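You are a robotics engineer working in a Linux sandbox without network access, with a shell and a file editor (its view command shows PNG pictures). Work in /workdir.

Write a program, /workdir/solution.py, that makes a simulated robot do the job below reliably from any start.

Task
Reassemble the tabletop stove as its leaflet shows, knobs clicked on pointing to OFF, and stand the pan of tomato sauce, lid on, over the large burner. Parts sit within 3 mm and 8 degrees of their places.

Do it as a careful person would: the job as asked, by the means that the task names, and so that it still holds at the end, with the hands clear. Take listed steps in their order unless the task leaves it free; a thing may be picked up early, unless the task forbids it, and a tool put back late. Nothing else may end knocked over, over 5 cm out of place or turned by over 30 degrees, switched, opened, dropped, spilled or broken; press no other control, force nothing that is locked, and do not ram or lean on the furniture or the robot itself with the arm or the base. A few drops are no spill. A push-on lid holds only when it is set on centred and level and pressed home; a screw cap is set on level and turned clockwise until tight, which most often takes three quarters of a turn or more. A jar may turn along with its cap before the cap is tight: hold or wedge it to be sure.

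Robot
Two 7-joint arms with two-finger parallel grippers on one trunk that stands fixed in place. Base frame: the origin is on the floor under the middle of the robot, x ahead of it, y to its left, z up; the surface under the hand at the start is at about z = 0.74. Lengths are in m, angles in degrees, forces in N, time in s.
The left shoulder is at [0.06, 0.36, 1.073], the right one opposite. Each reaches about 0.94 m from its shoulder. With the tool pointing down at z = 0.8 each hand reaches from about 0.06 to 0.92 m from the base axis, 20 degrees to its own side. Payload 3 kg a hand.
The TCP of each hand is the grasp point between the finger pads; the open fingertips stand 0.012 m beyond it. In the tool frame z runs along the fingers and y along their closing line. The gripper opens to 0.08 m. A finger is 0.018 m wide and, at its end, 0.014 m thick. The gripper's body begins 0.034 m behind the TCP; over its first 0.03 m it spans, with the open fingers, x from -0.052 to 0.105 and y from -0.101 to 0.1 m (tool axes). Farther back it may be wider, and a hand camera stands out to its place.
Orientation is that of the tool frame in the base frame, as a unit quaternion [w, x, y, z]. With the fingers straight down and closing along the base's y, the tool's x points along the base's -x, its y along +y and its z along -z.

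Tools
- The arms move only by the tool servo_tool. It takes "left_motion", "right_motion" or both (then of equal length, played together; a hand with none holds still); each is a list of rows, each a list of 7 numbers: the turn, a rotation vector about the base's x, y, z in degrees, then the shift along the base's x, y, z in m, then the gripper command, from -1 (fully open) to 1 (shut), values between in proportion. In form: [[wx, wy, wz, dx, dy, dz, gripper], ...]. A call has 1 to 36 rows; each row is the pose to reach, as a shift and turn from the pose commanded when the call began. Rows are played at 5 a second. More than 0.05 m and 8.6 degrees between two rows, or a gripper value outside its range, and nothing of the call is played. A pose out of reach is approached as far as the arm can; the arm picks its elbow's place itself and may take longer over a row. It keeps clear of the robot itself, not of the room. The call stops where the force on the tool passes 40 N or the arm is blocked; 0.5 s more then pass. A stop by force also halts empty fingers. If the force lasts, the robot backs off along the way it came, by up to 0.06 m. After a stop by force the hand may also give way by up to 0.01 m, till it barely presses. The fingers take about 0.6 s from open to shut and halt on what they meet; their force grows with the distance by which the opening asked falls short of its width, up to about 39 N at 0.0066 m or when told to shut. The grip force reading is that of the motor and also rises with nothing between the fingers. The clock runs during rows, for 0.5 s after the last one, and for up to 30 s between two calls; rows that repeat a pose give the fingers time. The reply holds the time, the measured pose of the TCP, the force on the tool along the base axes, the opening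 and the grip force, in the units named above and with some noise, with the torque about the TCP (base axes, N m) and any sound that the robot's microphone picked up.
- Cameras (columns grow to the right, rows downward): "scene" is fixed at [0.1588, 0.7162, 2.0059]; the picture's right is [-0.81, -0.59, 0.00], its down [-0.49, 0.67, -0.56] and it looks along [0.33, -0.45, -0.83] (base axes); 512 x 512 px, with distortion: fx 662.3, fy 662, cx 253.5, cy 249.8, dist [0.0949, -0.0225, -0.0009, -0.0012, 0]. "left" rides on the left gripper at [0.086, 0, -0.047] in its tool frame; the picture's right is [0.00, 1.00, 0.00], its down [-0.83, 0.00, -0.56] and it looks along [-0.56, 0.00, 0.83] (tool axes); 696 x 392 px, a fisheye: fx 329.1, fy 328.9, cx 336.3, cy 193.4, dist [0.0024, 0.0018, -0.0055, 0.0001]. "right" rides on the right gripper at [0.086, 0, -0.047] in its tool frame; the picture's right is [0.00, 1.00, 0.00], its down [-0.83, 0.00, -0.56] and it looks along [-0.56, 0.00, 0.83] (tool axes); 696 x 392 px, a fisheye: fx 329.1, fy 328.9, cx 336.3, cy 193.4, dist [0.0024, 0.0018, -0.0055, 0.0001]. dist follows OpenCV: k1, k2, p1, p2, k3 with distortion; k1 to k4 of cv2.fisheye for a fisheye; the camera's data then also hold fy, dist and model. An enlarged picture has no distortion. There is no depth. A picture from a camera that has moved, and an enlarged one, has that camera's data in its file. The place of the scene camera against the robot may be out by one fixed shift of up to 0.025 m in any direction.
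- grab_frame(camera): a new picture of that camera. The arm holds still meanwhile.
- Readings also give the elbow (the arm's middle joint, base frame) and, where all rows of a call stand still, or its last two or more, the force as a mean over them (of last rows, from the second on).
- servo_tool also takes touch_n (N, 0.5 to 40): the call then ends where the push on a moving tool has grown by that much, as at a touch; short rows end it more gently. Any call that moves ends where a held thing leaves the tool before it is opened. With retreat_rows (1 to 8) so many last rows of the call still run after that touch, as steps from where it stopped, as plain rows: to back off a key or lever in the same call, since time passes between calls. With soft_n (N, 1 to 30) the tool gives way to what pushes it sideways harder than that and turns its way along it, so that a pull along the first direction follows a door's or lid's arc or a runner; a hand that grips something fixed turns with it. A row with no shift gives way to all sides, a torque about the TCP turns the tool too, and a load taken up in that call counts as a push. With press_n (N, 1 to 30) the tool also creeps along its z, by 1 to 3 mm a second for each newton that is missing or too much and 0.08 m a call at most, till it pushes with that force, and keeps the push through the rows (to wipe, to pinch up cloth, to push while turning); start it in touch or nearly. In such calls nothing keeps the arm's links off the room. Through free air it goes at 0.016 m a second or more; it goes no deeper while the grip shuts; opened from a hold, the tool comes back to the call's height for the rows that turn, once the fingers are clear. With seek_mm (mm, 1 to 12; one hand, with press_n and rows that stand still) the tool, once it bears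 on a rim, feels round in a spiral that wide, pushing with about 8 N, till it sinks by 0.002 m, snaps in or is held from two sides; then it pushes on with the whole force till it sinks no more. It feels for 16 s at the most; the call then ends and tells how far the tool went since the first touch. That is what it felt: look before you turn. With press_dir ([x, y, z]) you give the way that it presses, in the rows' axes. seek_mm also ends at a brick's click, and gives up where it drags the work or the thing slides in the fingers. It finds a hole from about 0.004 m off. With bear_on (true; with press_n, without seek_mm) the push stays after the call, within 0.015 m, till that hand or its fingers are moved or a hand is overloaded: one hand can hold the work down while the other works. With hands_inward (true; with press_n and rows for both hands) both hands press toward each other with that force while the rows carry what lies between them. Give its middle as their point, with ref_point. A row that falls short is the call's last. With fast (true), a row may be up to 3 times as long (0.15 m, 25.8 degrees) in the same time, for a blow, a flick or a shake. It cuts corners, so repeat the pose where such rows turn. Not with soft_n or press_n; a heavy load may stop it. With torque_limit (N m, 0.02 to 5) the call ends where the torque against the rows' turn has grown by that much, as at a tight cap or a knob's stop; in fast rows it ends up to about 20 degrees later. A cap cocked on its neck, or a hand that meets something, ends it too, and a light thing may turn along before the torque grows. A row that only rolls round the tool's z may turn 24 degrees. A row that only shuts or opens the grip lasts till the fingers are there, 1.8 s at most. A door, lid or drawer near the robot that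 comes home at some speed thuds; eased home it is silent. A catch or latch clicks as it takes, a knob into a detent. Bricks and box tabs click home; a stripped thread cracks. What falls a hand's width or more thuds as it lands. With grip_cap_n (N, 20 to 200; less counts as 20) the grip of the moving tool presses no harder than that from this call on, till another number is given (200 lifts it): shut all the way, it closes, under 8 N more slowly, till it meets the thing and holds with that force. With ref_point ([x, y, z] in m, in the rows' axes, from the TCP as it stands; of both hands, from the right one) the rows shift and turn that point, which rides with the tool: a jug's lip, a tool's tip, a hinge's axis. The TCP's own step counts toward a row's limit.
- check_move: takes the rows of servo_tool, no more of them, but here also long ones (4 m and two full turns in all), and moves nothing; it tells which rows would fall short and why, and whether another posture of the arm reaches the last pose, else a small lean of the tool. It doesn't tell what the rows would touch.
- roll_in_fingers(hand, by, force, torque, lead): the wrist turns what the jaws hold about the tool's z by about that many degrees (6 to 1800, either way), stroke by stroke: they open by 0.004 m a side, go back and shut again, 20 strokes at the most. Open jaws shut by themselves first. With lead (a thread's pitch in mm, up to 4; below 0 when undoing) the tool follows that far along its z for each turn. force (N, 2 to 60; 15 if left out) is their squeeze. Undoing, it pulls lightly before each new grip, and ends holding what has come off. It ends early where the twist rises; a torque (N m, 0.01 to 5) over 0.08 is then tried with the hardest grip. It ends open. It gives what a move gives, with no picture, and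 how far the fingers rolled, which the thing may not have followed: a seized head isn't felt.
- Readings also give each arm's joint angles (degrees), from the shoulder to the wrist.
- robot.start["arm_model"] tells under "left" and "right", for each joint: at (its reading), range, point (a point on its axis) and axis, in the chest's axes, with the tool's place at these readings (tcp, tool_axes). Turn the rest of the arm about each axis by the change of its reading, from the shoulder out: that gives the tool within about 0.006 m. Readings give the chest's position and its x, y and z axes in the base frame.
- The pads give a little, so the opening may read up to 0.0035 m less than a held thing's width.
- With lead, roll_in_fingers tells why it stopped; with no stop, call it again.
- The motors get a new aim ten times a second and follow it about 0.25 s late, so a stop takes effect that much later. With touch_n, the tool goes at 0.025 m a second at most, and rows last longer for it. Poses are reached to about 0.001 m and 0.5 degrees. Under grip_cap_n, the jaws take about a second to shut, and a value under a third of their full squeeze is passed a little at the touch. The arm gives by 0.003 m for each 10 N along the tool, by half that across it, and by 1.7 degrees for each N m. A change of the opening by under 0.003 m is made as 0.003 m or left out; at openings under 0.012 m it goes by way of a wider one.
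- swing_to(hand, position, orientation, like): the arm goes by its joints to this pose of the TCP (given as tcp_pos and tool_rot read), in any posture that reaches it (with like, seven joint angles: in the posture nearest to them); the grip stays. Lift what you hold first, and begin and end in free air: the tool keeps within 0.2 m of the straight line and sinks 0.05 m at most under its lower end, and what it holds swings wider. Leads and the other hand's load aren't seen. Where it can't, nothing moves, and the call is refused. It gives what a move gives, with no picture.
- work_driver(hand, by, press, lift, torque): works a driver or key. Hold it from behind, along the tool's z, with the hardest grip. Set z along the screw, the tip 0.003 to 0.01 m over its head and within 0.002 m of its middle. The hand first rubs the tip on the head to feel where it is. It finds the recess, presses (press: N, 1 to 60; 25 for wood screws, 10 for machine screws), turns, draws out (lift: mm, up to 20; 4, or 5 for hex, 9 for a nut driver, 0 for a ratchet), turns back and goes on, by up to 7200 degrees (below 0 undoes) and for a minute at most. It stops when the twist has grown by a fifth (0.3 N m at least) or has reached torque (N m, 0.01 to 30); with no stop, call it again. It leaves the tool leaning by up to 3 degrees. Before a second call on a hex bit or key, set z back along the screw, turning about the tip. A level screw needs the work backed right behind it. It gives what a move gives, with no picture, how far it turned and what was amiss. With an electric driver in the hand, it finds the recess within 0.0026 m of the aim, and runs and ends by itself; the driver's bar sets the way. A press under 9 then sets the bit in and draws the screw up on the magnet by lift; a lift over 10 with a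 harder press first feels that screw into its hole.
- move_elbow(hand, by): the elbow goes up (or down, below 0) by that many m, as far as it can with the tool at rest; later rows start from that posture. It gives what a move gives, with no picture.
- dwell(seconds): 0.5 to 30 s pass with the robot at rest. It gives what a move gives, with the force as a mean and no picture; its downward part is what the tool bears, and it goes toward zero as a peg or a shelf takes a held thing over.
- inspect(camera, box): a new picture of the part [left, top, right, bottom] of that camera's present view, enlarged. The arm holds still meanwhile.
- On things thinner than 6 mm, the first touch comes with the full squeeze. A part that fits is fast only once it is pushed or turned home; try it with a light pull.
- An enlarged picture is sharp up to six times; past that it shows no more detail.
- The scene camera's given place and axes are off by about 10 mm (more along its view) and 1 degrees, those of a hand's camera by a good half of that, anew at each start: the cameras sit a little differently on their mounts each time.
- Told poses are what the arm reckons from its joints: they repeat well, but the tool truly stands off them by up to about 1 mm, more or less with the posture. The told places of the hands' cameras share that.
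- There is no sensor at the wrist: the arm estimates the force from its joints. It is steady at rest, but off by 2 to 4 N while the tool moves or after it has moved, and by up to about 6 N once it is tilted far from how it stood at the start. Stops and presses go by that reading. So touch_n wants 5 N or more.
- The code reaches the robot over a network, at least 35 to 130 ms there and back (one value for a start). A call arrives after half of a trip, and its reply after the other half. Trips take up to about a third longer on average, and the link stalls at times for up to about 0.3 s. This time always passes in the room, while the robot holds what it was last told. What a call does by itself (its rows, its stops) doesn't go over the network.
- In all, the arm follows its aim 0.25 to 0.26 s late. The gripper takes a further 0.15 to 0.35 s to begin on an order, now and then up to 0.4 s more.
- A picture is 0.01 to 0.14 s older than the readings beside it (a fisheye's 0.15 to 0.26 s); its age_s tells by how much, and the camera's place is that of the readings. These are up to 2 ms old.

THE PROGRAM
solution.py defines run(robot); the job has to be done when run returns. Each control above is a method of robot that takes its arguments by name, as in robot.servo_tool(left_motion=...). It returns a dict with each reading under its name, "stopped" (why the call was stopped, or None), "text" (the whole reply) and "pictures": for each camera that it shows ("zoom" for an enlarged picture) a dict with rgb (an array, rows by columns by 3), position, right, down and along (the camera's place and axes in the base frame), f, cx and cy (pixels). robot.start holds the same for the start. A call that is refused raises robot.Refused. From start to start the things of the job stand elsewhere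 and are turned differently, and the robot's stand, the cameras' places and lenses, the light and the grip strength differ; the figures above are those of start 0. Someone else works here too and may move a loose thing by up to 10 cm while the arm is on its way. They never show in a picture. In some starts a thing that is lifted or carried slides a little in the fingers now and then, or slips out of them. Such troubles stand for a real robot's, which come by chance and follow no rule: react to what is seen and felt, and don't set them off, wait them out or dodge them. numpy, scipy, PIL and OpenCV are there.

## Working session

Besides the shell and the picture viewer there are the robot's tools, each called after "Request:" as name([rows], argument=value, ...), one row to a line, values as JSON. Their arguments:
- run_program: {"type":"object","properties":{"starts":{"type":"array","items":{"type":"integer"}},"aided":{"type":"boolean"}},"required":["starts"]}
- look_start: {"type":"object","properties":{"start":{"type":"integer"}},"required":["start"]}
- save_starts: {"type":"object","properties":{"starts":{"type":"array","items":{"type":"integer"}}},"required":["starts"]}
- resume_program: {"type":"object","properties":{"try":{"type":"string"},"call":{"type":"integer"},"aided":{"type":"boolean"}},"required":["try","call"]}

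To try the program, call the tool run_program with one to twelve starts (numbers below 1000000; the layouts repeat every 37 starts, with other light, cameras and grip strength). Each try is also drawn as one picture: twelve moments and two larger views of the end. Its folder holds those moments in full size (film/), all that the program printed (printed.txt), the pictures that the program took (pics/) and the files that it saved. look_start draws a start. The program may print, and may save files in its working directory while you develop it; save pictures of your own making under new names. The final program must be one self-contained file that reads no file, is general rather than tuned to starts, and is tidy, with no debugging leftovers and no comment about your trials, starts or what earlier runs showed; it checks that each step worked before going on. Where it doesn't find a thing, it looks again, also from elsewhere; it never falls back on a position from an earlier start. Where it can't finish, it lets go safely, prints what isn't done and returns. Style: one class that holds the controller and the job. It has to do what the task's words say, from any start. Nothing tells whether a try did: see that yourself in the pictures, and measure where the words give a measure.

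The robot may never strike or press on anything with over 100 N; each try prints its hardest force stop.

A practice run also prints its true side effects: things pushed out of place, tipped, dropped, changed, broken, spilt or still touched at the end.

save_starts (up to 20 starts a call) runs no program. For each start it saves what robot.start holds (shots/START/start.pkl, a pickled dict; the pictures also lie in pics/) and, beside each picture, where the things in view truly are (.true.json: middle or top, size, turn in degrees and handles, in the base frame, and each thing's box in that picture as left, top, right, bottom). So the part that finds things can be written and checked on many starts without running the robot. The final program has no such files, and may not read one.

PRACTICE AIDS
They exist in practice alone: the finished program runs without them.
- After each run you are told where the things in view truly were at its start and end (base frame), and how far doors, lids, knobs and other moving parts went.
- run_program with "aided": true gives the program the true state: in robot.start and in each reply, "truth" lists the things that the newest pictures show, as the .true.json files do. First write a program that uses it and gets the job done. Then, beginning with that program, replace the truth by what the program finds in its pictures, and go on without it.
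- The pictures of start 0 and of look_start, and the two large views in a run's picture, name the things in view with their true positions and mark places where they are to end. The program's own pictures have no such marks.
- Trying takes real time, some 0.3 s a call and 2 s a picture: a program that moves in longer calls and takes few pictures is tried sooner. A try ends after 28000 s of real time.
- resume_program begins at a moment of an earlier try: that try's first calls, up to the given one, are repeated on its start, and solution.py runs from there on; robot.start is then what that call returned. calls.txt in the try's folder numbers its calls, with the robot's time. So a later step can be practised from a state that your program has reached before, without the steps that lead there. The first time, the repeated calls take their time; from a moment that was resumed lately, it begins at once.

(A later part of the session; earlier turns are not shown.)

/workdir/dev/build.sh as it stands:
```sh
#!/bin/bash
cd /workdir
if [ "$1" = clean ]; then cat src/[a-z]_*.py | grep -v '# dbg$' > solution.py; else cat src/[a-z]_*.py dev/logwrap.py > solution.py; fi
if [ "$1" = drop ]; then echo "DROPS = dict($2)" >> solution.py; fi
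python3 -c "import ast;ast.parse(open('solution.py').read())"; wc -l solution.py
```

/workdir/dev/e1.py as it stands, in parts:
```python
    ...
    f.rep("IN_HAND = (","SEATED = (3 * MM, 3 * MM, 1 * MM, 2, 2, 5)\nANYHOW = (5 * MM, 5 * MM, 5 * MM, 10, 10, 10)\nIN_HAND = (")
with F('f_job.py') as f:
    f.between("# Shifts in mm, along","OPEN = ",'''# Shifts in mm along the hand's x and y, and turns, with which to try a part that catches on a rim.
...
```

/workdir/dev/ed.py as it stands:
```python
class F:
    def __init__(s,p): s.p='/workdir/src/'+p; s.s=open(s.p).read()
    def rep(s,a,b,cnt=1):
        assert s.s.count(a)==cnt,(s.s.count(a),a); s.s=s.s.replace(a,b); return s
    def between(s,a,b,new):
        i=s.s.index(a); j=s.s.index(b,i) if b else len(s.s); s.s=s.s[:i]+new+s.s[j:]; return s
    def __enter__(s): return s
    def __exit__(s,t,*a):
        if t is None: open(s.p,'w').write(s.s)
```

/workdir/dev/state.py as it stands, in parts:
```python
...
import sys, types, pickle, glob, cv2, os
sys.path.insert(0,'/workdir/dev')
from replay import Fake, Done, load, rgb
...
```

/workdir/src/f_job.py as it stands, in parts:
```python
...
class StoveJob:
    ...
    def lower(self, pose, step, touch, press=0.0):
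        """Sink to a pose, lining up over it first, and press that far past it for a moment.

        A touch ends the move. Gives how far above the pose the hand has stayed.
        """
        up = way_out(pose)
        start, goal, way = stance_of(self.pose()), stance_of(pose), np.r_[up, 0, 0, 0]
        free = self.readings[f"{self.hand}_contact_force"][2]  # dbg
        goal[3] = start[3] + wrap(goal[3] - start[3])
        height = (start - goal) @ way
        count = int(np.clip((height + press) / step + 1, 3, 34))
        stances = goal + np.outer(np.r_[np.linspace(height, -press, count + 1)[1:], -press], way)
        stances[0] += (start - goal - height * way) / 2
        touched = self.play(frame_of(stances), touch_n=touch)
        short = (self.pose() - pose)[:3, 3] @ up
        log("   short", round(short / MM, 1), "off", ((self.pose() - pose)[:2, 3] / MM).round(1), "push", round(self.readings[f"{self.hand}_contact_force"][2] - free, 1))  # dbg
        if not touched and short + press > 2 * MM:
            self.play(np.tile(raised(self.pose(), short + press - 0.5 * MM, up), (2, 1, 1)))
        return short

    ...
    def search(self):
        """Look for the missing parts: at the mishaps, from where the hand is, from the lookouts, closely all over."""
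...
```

Request:
resume_program(try="032_start266", call=293)

```text
start 266: the program ran to its end; ended at 561 s after 0 calls; force stops 1, the hardest at 40 N; side effects: hb knob0 is still touched; picture: runs/035_start266/film.png
truly, at the start (base frame, m): tabletop stove middle [0.636, -0.102, 0.779], turned -96.0 degrees; mixer tube middle [0.791, 0.09, 0.755], turned -115.0 degrees; large burner crown middle [0.726, 0.336, 0.749], turned -78.0 degrees; large flame cap middle [0.813, -0.079, 0.745], turned -82.0 degrees; pan stand middle [0.574, 0.211, 0.766], turned -90.0 degrees; mixer tube middle [0.8, 0.016, 0.755], turned -72.0 degrees; medium burner crown middle [0.891, 0.279, 0.749], turned -102.0 degrees; medium flame cap middle [0.812, -0.201, 0.745], turned -93.0 degrees; pan stand middle [0.729, 0.216, 0.766], turned -95.0 degrees; mixer tube middle [0.786, -0.019, 0.755], turned -89.0 degrees; small burner crown middle [0.813, 0.373, 0.749], turned -28.0 degrees; small flame cap middle [0.818, -0.297, 0.745], turned -75.0 degrees; pan stand middle [0.544, 0.396, 0.766], turned -62.0 degrees; small sauce pan middle [0.85, -0.487, 0.762], turned -100.0 degrees; pan lid middle [0.677, -0.45, 0.759], turned -90.0 degrees; control knob middle [0.468, -0.361, 0.752], turned -71.0 degrees
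truly, at the end (base frame, m): tabletop stove middle [0.636, -0.102, 0.779], turned -96.0 degrees; mixer tube middle [0.678, 0.04, 0.809], turned -111.0 degrees; large burner crown middle [0.674, 0.04, 0.815], turned -96.0 degrees; large flame cap middle [0.679, 0.04, 0.826], turned -102.0 degrees; pan stand middle [0.574, 0.211, 0.766], turned -90.0 degrees; mixer tube middle [0.665, -0.105, 0.809], turned -67.0 degrees; medium burner crown middle [0.661, -0.104, 0.815], turned -95.0 degrees; medium flame cap middle [0.665, -0.104, 0.826], turned -58.0 degrees; pan stand middle [0.729, 0.216, 0.766], turned -95.0 degrees; mixer tube middle [0.65, -0.249, 0.809], turned 137.0 degrees; small burner crown middle [0.646, -0.248, 0.815], turned -96.0 degrees; small flame cap middle [0.65, -0.249, 0.826], turned -90.0 degrees; pan stand middle [0.544, 0.396, 0.766], turned -62.0 degrees; small sauce pan middle [0.85, -0.487, 0.762], turned -100.0 degrees; pan lid middle [0.677, -0.45, 0.759], turned -90.0 degrees; control knob middle [0.577, 0.05, 0.806], turned -96.0 degrees
time_s: 560.5
left_tcp_pos: [0.55, 0.5801, 1.0696]
left_tool_rot: [-0.001, -0.002, 1.0, 0.0]
left_contact_force: [-0.1, 1.2, -0.1]
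left_moment: [-0.01, -0.17, 0.05]
left_finger_gap: 0.0469
left_grip_force: 0.0
left_joint angles: [-3.9, -1.6, -20.1, 120.6, -0.7, 61.0, -23.5]
left_elbow: [0.126, 0.393, 1.3911]
right_tcp_pos: [0.5772, 0.0494, 0.8199]
right_tool_rot: [-0.001, 0.047, 0.999, 0.005]
right_contact_force: [-2.8, 0.2, 4.4]
right_moment: [0.05, 0.14, 0.14]
right_finger_gap: 0.0112
right_grip_force: 23.1
right_joint angles: [28.6, 39.2, 10.6, 101.4, -9.6, 40.1, 49.5]
right_elbow: [0.283, -0.2211, 1.267]
right joints allow a turn about the tool's z of: [100.0, -280.0]
chest position: [-0.0001, 0.0001, 1.073]
chest axes: [[1.0, 0.0, 0.0001], [0.0, 1.0, 0.0], [-0.0001, 0.0, 1.0]]
stops so far: 1, the hardest at 40 N
None
```

```bash
cd /workdir && cat > solution.py <<'EOF'
def run(robot):
    print([line for line in robot.start["text"].split("\n") if "stop" in line or "force" in line or "heard" in line or "tcp" in line])
EOF
```

```text
(no output)
```

Request:
resume_program(try="032_start266", call=261)

```text
start 266: the program ran to its end; ended at 513 s after 0 calls; force stops 1, the hardest at 40 N; side effects: none; picture: runs/036_start266/film.png
truly, at the start (base frame, m): tabletop stove middle [0.636, -0.102, 0.779], turned -96.0 degrees; mixer tube middle [0.791, 0.09, 0.755], turned -115.0 degrees; large burner crown middle [0.726, 0.336, 0.749], turned -78.0 degrees; large flame cap middle [0.813, -0.079, 0.745], turned -82.0 degrees; pan stand middle [0.574, 0.211, 0.766], turned -90.0 degrees; mixer tube middle [0.8, 0.016, 0.755], turned -72.0 degrees; medium burner crown middle [0.891, 0.279, 0.749], turned -102.0 degrees; medium flame cap middle [0.812, -0.201, 0.745], turned -93.0 degrees; pan stand middle [0.729, 0.216, 0.766], turned -95.0 degrees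; mixer tube middle [0.786, -0.019, 0.755], turned -89.0 degrees; small burner crown middle [0.813, 0.373, 0.749], turned -28.0 degrees; small flame cap middle [0.818, -0.297, 0.745], turned -75.0 degrees; pan stand middle [0.544, 0.396, 0.766], turned -62.0 degrees; small sauce pan middle [0.85, -0.487, 0.762], turned -100.0 degrees; pan lid middle [0.677, -0.45, 0.759], turned -90.0 degrees; control knob middle [0.468, -0.361, 0.752], turned -71.0 degrees
truly, at the end (base frame, m): tabletop stove middle [0.636, -0.102, 0.779], turned -96.0 degrees; mixer tube middle [0.678, 0.04, 0.809], turned -111.0 degrees; large burner crown middle [0.674, 0.04, 0.815], turned -96.0 degrees; large flame cap middle [0.679, 0.04, 0.826], turned -102.0 degrees; pan stand middle [0.574, 0.211, 0.766], turned -90.0 degrees; mixer tube middle [0.665, -0.105, 0.809], turned -67.0 degrees; medium burner crown middle [0.661, -0.104, 0.815], turned -95.0 degrees; medium flame cap middle [0.665, -0.104, 0.826], turned -58.0 degrees; pan stand middle [0.729, 0.216, 0.766], turned -95.0 degrees; mixer tube middle [0.65, -0.249, 0.809], turned 137.0 degrees; small burner crown middle [0.646, -0.248, 0.815], turned -96.0 degrees; small flame cap middle [0.65, -0.249, 0.826], turned -90.0 degrees; pan stand middle [0.544, 0.396, 0.766], turned -62.0 degrees; small sauce pan middle [0.85, -0.487, 0.762], turned -100.0 degrees; pan lid middle [0.677, -0.45, 0.759], turned -90.0 degrees; control knob middle [0.468, -0.361, 0.752], turned -71.0 degrees
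['left_tcp_pos: [0.5501, 0.5801, 1.0696]', 'left_contact_force: [-0.1, 1.8, -0.2]', 'left_mean force: [-0.13, 1.74, -0.18]', 'left_grip_force: 0.1', 'right_tcp_pos: [0.5587, -0.4456, 0.8386]', 'right_contact_force: [-2.4, -0.1, 2.5]', 'right_mean force: [-2.32, 0.08, 2.28]', 'right_grip_force: 0.1', 'stops so far: 1, the hardest at 40 N']
```

Request:
resume_program(try="032_start266", call=225)

```text
start 266: the program ran to its end; ended at 441 s after 0 calls; force stops 1, the hardest at 40 N; side effects: none; picture: runs/037_start266/film.png
truly, at the start (base frame, m): tabletop stove middle [0.636, -0.102, 0.779], turned -96.0 degrees; mixer tube middle [0.791, 0.09, 0.755], turned -115.0 degrees; large burner crown middle [0.726, 0.336, 0.749], turned -78.0 degrees; large flame cap middle [0.813, -0.079, 0.745], turned -82.0 degrees; pan stand middle [0.574, 0.211, 0.766], turned -90.0 degrees; mixer tube middle [0.8, 0.016, 0.755], turned -72.0 degrees; medium burner crown middle [0.891, 0.279, 0.749], turned -102.0 degrees; medium flame cap middle [0.812, -0.201, 0.745], turned -93.0 degrees; pan stand middle [0.729, 0.216, 0.766], turned -95.0 degrees; mixer tube middle [0.786, -0.019, 0.755], turned -89.0 degrees; small burner crown middle [0.813, 0.373, 0.749], turned -28.0 degrees; small flame cap middle [0.818, -0.297, 0.745], turned -75.0 degrees; pan stand middle [0.544, 0.396, 0.766], turned -62.0 degrees; small sauce pan middle [0.85, -0.487, 0.762], turned -100.0 degrees; pan lid middle [0.677, -0.45, 0.759], turned -90.0 degrees; control knob middle [0.468, -0.361, 0.752], turned -71.0 degrees
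truly, at the end (base frame, m): tabletop stove middle [0.636, -0.102, 0.779], turned -96.0 degrees; mixer tube middle [0.678, 0.04, 0.809], turned -111.0 degrees; large burner crown middle [0.674, 0.04, 0.815], turned -96.0 degrees; large flame cap middle [0.813, -0.079, 0.745], turned -82.0 degrees; pan stand middle [0.574, 0.211, 0.766], turned -90.0 degrees; mixer tube middle [0.665, -0.105, 0.809], turned -67.0 degrees; medium burner crown middle [0.661, -0.104, 0.815], turned -95.0 degrees; medium flame cap middle [0.665, -0.104, 0.826], turned -58.0 degrees; pan stand middle [0.729, 0.216, 0.766], turned -95.0 degrees; mixer tube middle [0.65, -0.249, 0.809], turned 137.0 degrees; small burner crown middle [0.646, -0.248, 0.815], turned -96.0 degrees; small flame cap middle [0.65, -0.249, 0.826], turned -90.0 degrees; pan stand middle [0.544, 0.396, 0.766], turned -62.0 degrees; small sauce pan middle [0.85, -0.487, 0.762], turned -100.0 degrees; pan lid middle [0.677, -0.45, 0.759], turned -90.0 degrees; control knob middle [0.468, -0.361, 0.752], turned -71.0 degrees
['left_tcp_pos: [0.5501, 0.5801, 1.0696]', 'left_contact_force: [0.3, -0.5, -0.8]', 'left_mean force: [0.21, -0.36, -0.36]', 'left_grip_force: 0.1', 'right_tcp_pos: [0.8121, -0.0779, 0.8231]', 'right_contact_force: [-0.8, 0.3, 0.9]', 'right_mean force: [-1.16, 0.26, 0.33]', 'right_grip_force: 0.1', 'stops so far: 1, the hardest at 40 N']
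```

```bash
cd /workdir && sed -n 160,170p runs/032_start266/calls.txt
```

```text
160 339.8 s servo_tool
161 341.2 s servo_tool
162 341.3 s inspect
163 342.4 s servo_tool
164 344.8 s servo_tool
165 345.9 s servo_tool
166 347.6 s servo_tool
167 349.0 s servo_tool
168 353.5 s servo_tool
169 358.7 s servo_tool
170 360.3 s servo_tool
```

Request:
resume_program(try="032_start266", call=165)

```text
start 266: the program ran to its end; ended at 346 s after 0 calls; force stops 1, the hardest at 40 N; side effects: none; picture: runs/038_start266/film.png
truly, at the start (base frame, m): tabletop stove middle [0.636, -0.102, 0.779], turned -96.0 degrees; mixer tube middle [0.791, 0.09, 0.755], turned -115.0 degrees; large burner crown middle [0.726, 0.336, 0.749], turned -78.0 degrees; large flame cap middle [0.813, -0.079, 0.745], turned -82.0 degrees; pan stand middle [0.574, 0.211, 0.766], turned -90.0 degrees; mixer tube middle [0.8, 0.016, 0.755], turned -72.0 degrees; medium burner crown middle [0.891, 0.279, 0.749], turned -102.0 degrees; medium flame cap middle [0.812, -0.201, 0.745], turned -93.0 degrees; pan stand middle [0.729, 0.216, 0.766], turned -95.0 degrees; mixer tube middle [0.786, -0.019, 0.755], turned -89.0 degrees; small burner crown middle [0.813, 0.373, 0.749], turned -28.0 degrees; small flame cap middle [0.818, -0.297, 0.745], turned -75.0 degrees; pan stand middle [0.544, 0.396, 0.766], turned -62.0 degrees; small sauce pan middle [0.85, -0.487, 0.762], turned -100.0 degrees; pan lid middle [0.677, -0.45, 0.759], turned -90.0 degrees; control knob middle [0.468, -0.361, 0.752], turned -71.0 degrees
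truly, at the end (base frame, m): tabletop stove middle [0.636, -0.102, 0.779], turned -96.0 degrees; mixer tube middle [0.678, 0.04, 0.809], turned -111.0 degrees; large burner crown middle [0.674, 0.04, 0.815], turned -96.0 degrees; large flame cap middle [0.813, -0.079, 0.745], turned -82.0 degrees; pan stand middle [0.574, 0.211, 0.766], turned -90.0 degrees; mixer tube middle [0.665, -0.105, 0.809], turned -67.0 degrees; medium burner crown middle [0.661, -0.104, 0.815], turned -95.0 degrees; medium flame cap middle [0.812, -0.201, 0.745], turned -93.0 degrees; pan stand middle [0.729, 0.216, 0.766], turned -95.0 degrees; mixer tube middle [0.65, -0.249, 0.809], turned 137.0 degrees; small burner crown middle [0.416, 0.06, 0.749], turned -96.0 degrees; small flame cap middle [0.818, -0.297, 0.745], turned -75.0 degrees; pan stand middle [0.544, 0.396, 0.766], turned -62.0 degrees; small sauce pan middle [0.85, -0.487, 0.762], turned -100.0 degrees; pan lid middle [0.677, -0.45, 0.759], turned -90.0 degrees; control knob middle [0.468, -0.361, 0.752], turned -71.0 degrees
['left_tcp_pos: [0.421, 0.0596, 0.7526]', 'left_contact_force: [1.3, 0.6, 0.4]', 'left_mean force: [-1.24, 1.98, 5.25]', 'left_grip_force: 0.1', 'right_tcp_pos: [0.5509, -0.56, 1.0694]', 'right_contact_force: [-0.5, -0.5, 1.5]', 'right_mean force: [-0.52, -0.51, 1.45]', 'right_grip_force: 0.0', 'stops so far: 1, the hardest at 40 N', 'stopped in row 1 (left hand): the force on the tool passed its limit at 40 N (the readings are from after the stop); the commanded pose is now the measured one']
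```

```bash
cd /workdir && cat > solution.py <<'EOF'
def run(robot):
    print([line for line in robot.start["text"].split("\n") if "stop" in line or "left" in line or "heard" in line])
EOF
```

```text
(no output)
```

Request:
resume_program(try="032_start266", call=164)

```text
start 266: the program ran to its end; ended at 345 s after 0 calls; force stops 0; side effects: hb crown2 is still touched; picture: runs/039_start266/film.png
truly, at the start (base frame, m): tabletop stove middle [0.636, -0.102, 0.779], turned -96.0 degrees; mixer tube middle [0.791, 0.09, 0.755], turned -115.0 degrees; large burner crown middle [0.726, 0.336, 0.749], turned -78.0 degrees; large flame cap middle [0.813, -0.079, 0.745], turned -82.0 degrees; pan stand middle [0.574, 0.211, 0.766], turned -90.0 degrees; mixer tube middle [0.8, 0.016, 0.755], turned -72.0 degrees; medium burner crown middle [0.891, 0.279, 0.749], turned -102.0 degrees; medium flame cap middle [0.812, -0.201, 0.745], turned -93.0 degrees; pan stand middle [0.729, 0.216, 0.766], turned -95.0 degrees; mixer tube middle [0.786, -0.019, 0.755], turned -89.0 degrees; small burner crown middle [0.813, 0.373, 0.749], turned -28.0 degrees; small flame cap middle [0.818, -0.297, 0.745], turned -75.0 degrees; pan stand middle [0.544, 0.396, 0.766], turned -62.0 degrees; small sauce pan middle [0.85, -0.487, 0.762], turned -100.0 degrees; pan lid middle [0.677, -0.45, 0.759], turned -90.0 degrees; control knob middle [0.468, -0.361, 0.752], turned -71.0 degrees
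truly, at the end (base frame, m): tabletop stove middle [0.636, -0.102, 0.779], turned -96.0 degrees; mixer tube middle [0.678, 0.04, 0.809], turned -111.0 degrees; large burner crown middle [0.674, 0.04, 0.815], turned -96.0 degrees; large flame cap middle [0.813, -0.079, 0.745], turned -82.0 degrees; pan stand middle [0.574, 0.211, 0.766], turned -90.0 degrees; mixer tube middle [0.665, -0.105, 0.809], turned -67.0 degrees; medium burner crown middle [0.661, -0.104, 0.815], turned -95.0 degrees; medium flame cap middle [0.812, -0.201, 0.745], turned -93.0 degrees; pan stand middle [0.729, 0.216, 0.766], turned -95.0 degrees; mixer tube middle [0.65, -0.249, 0.809], turned 137.0 degrees; small burner crown middle [0.416, 0.06, 0.749], turned -96.0 degrees; small flame cap middle [0.818, -0.297, 0.745], turned -75.0 degrees; pan stand middle [0.544, 0.396, 0.766], turned -62.0 degrees; small sauce pan middle [0.85, -0.487, 0.762], turned -100.0 degrees; pan lid middle [0.677, -0.45, 0.759], turned -90.0 degrees; control knob middle [0.468, -0.361, 0.752], turned -71.0 degrees
['left_tcp_pos: [0.4213, 0.0596, 0.7538]', 'left_tool_rot: [0.001, -0.215, 0.977, -0.002]', 'left_contact_force: [-0.8, 1.7, 3.3]', 'left_moment: [-0.14, -0.03, 0.06]', 'left_finger_gap: 0.0391', 'left_grip_force: 23.0', 'left_joint angles: [32.4, 27.2, 5.3, 140.3, -11.0, 12.6, 72.6]', 'left_elbow: [0.24, 0.237, 1.3171]', "left joints allow a turn about the tool's z of: [320.0, -100.0]"]
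```

```bash
cd /workdir && python - <<'EOF'
import glob,re,numpy as np,collections
D=collections.defaultdict(list)
for f in glob.glob('runs/031_start*/dbg.txt')+glob.glob('runs/027_start*/dbg.txt')+glob.glob('runs/033_start*/dbg.txt'):
    kind=None;n=0
    for l in open(f):
        m=re.match(r'\[\d+\] \d+s (.*?) \[.*-> (\w+)',l)
        if m: kind=(m.group(1).split()[-1],m.group(2)); n=0
        m=re.search(r'short (-?[\d.]+).*push (-?[\d.]+)',l)
        if m and kind:
            D[('take','') if n==0 else kind+(min(n,2),)].append((float(m.group(1)),float(m.group(2)))); n+=1
for k,v in sorted(D.items(),key=str):
    v=np.array(v); print(k,len(v),'short',np.percentile(v[:,0],[0,10,50,90,100]).round(1),'push',np.percentile(v[:,1],[0,50,100]).round(1))
EOF
for s in 271 274; do python - <<EOF
L=[l.split() for l in open('runs/032_start$s/calls.txt')]
prev=0; out=[]; pic=0
for l in L:
    t=float(l[1]); n=l[3]
    if n=='servo_tool': out.append(f"{t-prev:.1f}")
    else:
        pic+=1; out.append(f"[{l[0]}:{n[0]}{pic}]" + ("\n" if n[0]=='g' else ""))
    prev=t
print('$s'); print('\n'.join(x for x in ' '.join(out).split('\n')[14:34]))
EOF
done
```

```text
('cap', 'place', 1) 72 short [-1.  -0.4 -0.2  0.2  0.6] push [-0.7  2.1  5.5]
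('crown', 'place', 1) 76 short [-0.5 -0.1  0.3  3.  18.3] push [-1.2  3.2 10.4]
('crown', 'place', 2) 28 short [-0.8 -0.1  1.1 17.  17.8] push [-0.2  3.5  8.9]
('crown', 'stopover', 1) 40 short [-1.  -0.3  0.1  0.4  0.7] push [-2.6  3.3  7.4]
('knob', 'place', 1) 72 short [0.1 0.6 0.9 1.4 1.7] push [1.2 4.7 8.1]
('knob', 'place', 2) 76 short [-1.2 -0.7 -0.3  0.3  0.9] push [-6.9 -2.2 18.4]
('lid', 'place', 1) 24 short [-1.2 -0.6 -0.4  0.   0.2] push [-0.3  1.5  3.8]
('pan', 'place', 1) 24 short [-1.2 -1.  -0.3  0.5  0.6] push [0.3 2.4 5.4]
('pan', 'stopover', 1) 5 short [-0.9 -0.7 -0.3 -0.1  0. ] push [2.4 3.1 6.3]
('stand', 'place', 1) 72 short [-0.5 -0.3 -0.   0.3  0.5] push [-0.5  2.2  7.9]
('stand', 'place', 2) 27 short [-0.7 -0.4  0.   0.7 13.4] push [-1.9  0.1  2.2]
('take', '') 488 short [-0.9 -0.4  0.1  0.7  3.9] push [-4.2  0.5  5.3]
('tube', 'away', 1) 3 short [-0.7 -0.6 -0.3  0.7  0.9] push [-0.1  0.5  6.7]
('tube', 'place', 1) 75 short [-0.4 -0.2  0.2 11.9 12.3] push [-1.3  2.   4.2]
('tube', 'place', 2) 21 short [-0.1  0.   0.2 12.  12.1] push [-0.2  2.6  5.2]
271
 4.3 [161:i50] 1.0 1.7 1.1 1.2 3.1 [167:i51] 2.4 [169:i52] 1.4 3.9 1.7 1.2 1.5 [175:i53] 5.9 3.3 1.6 [179:g54]
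 4.0 [181:i55] 1.8 1.0 1.3 2.3 [186:i56] 2.1 [188:i57] 1.0 2.3 1.7 1.3 1.4 [194:i58] 3.7 1.2 [197:g59]
 4.0 [199:i60] 0.9 2.0 1.1 1.3 2.5 [205:i61] 2.1 [207:i62] 1.1 2.2 1.7 1.4 1.4 [213:i63] 5.0 1.3 [216:g64]
 3.9 1.7 1.3 1.4 1.4 5.3 [223:g65]
 2.8 [225:g66]
 3.0 [227:g67]
 2.9 [229:g68]
 2.0 2.9 [232:g69]
 3.0 [234:g70]
 2.9 [236:g71]
 20.2 4.1 4.0 1.7 [241:g72]
 4.0 [243:i73] 1.8 1.0 1.5 2.4 [248:i74] 2.1 [250:i75] 1.1 2.3 1.4 1.3 1.5 [256:i76] 5.0 1.3 [259:g77]
 4.3 [261:i78] 1.8 1.0 1.2 3.8 [266:i79] 2.0 [268:i80] 1.2 3.2 1.1 2.0 1.7 1.3 1.4 [276:i81] 5.9 1.2 [279:g82]
 4.4 [281:i83] 1.0 1.7 1.0 1.3 3.7 [287:i84] 2.2 [289:i85] 1.2 3.2 1.0 1.7 2.0 1.3 1.5 [297:i86] 1.1 4.1 4.1 6.5 [302:g87]
 4.3 [304:i88] 0.9 1.7 1.0 1.4 3.4 [310:i89] 2.1 [312:i90] 1.2 3.2 1.1 2.3 1.4 1.3 1.4 [320:i91] 4.0 [322:g92]
 4.2 [324:i93] 1.9 1.0 1.3 3.9 1.2 [330:i94] 2.3 [332:i95] 1.4 2.2 1.7 1.2 1.5 [338:i96] 5.1 1.3 [341:g97]
 4.1 [343:i98] 1.0 1.6 1.1 1.3 3.9 1.3 [350:i99] 2.5 [352:i100] 1.5 2.3 1.5 1.3 1.5 [358:i101] 5.2 [360:g102]
 4.2 [362:i103] 1.6 1.0 1.3 2.6 1.3 [368:i104] 2.4 [370:i105] 1.5 2.2 1.7 1.2 1.5 [376:i106] 5.2 6.6 1.5 [380:g107]
 4.9 3.8 1.1 2.1 [385:g108]
 2.6 5.5 [388:i109] 5.4 5.2 1.3 [392:g110]
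274
 4.1 [157:i49] 1.7 1.0 1.2 4.2 [162:i50] 2.2 [164:i51] 1.2 4.0 1.4 1.2 1.3 [170:i52] 4.3 1.2 [173:g53]
 3.8 1.3 1.2 1.4 1.3 3.4 [180:g54]
 2.6 [182:g55]
 2.8 [184:g56]
 2.8 [186:g57]
 2.6 2.8 [189:g58]
 2.8 [191:g59]
 2.8 [193:g60]
 22.7 3.2 2.3 [197:g61]
 3.8 [199:i62] 2.1 1.0 1.2 2.8 [204:i63] 2.0 [206:i64] 1.0 2.0 1.5 1.2 1.4 [212:i65] 3.7 1.2 [215:g66]
 3.9 [217:i67] 0.9 1.6 0.9 1.2 2.6 [223:i68] 2.0 [225:i69] 1.0 2.2 1.5 1.3 1.4 [231:i70] 6.4 1.2 [234:g71]
 3.7 [236:i72] 2.2 1.0 1.2 2.7 [241:i73] 2.0 [243:i74] 1.0 2.2 1.3 1.2 1.4 [249:i75] 6.7 [251:s76] 3.6 [253:g77]
 4.2 [255:i78] 1.7 1.0 1.0 4.4 [260:i79] 2.0 [262:i80] 1.1 3.2 1.9 1.8 1.2 1.4 [269:i81] 5.1 1.2 [272:g82]
 4.2 [274:i83] 1.6 1.0 1.0 4.0 [279:i84] 1.9 [281:i85] 1.2 3.1 2.3 1.5 1.2 1.4 [288:i86] 1.1 3.5 4.3 4.2 1.1 [294:g87]
 4.1 [296:i88] 0.9 1.6 1.0 1.0 2.0 [302:i89] 2.1 [304:i90] 1.2 3.1 2.2 1.0 2.0 1.1 1.4 [312:i91] 7.4 [314:g92]
 4.1 [316:i93] 0.9 1.6 1.0 1.3 3.9 1.2 [323:i94] 2.4 [325:i95] 1.3 2.2 1.6 1.1 1.4 [331:i96] 4.7 1.2 [334:g97]
 4.0 [336:i98] 0.9 1.6 0.9 1.2 4.0 1.2 [343:i99] 2.4 [345:i100] 1.3 2.1 1.6 1.2 1.4 [351:i101] 5.0 4.6 [354:g102]
 4.1 [356:i103] 1.8 0.9 1.2 1.9 1.2 [362:i104] 2.4 [364:i105] 1.4 2.2 1.6 1.2 1.3 [370:i106] 7.4 3.8 3.8 1.3 [375:g107]
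 4.2 3.9 1.0 2.0 [380:g108]
 2.9 5.4 [383:i109] 5.1 4.9 1.2 [387:g110]
```

```bash
cd /workdir && python - <<'EOF'
import glob,cv2,numpy as np
def pic(s,k):
    fs=[f for f in sorted(glob.glob(f'runs/032_start{s}/pics/*.png'),key=lambda f:int(f.split('/')[-1].split('_')[0])) if not f.split('/')[-1].startswith('000')]
    im=cv2.imread(fs[k-1]); im=cv2.resize(((im/255.)**0.7*255).astype(np.uint8),(696,392)); cv2.putText(im,f'{s} #{k}',(10,25),0,0.8,(0,255,255),2); return im
cv2.imwrite('view/met.png',np.vstack([np.hstack([pic(271,64),pic(271,72)]),np.hstack([pic(274,53),pic(274,61)])]))
EOF
```

```text
(no output)
```

View /workdir/view/met.png

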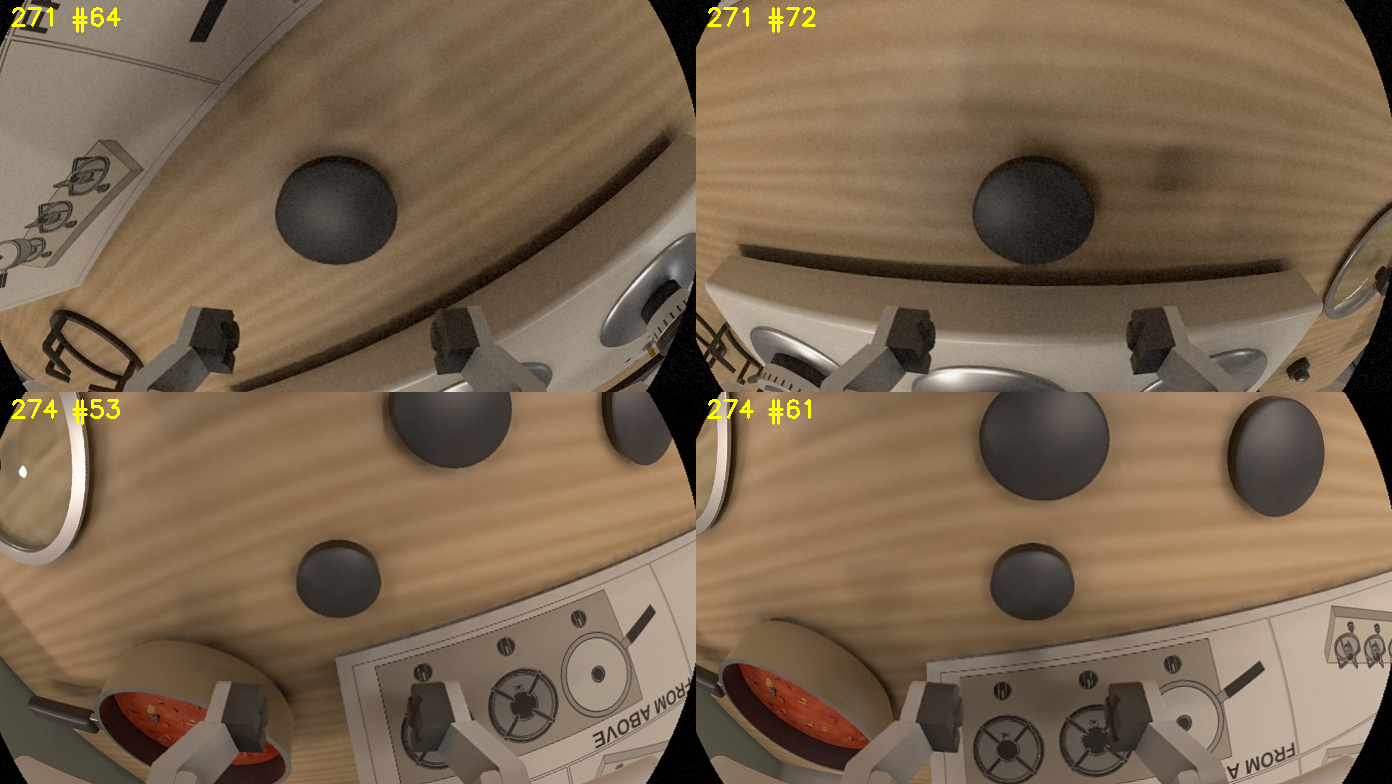

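```bash
cd /workdir && python - <<'EOF'
import sys; sys.path.insert(0,'/workdir/dev')
from ed import F
with F('f_job.py') as f:
    f.rep('''        if not touched and short + press > 2 * MM:
''','''        if not touched and short + press > 1 * MM:  # or the hand would drop by that much as it opens
''')
EOF
dev/build.sh
```

```text
1910 solution.py
```

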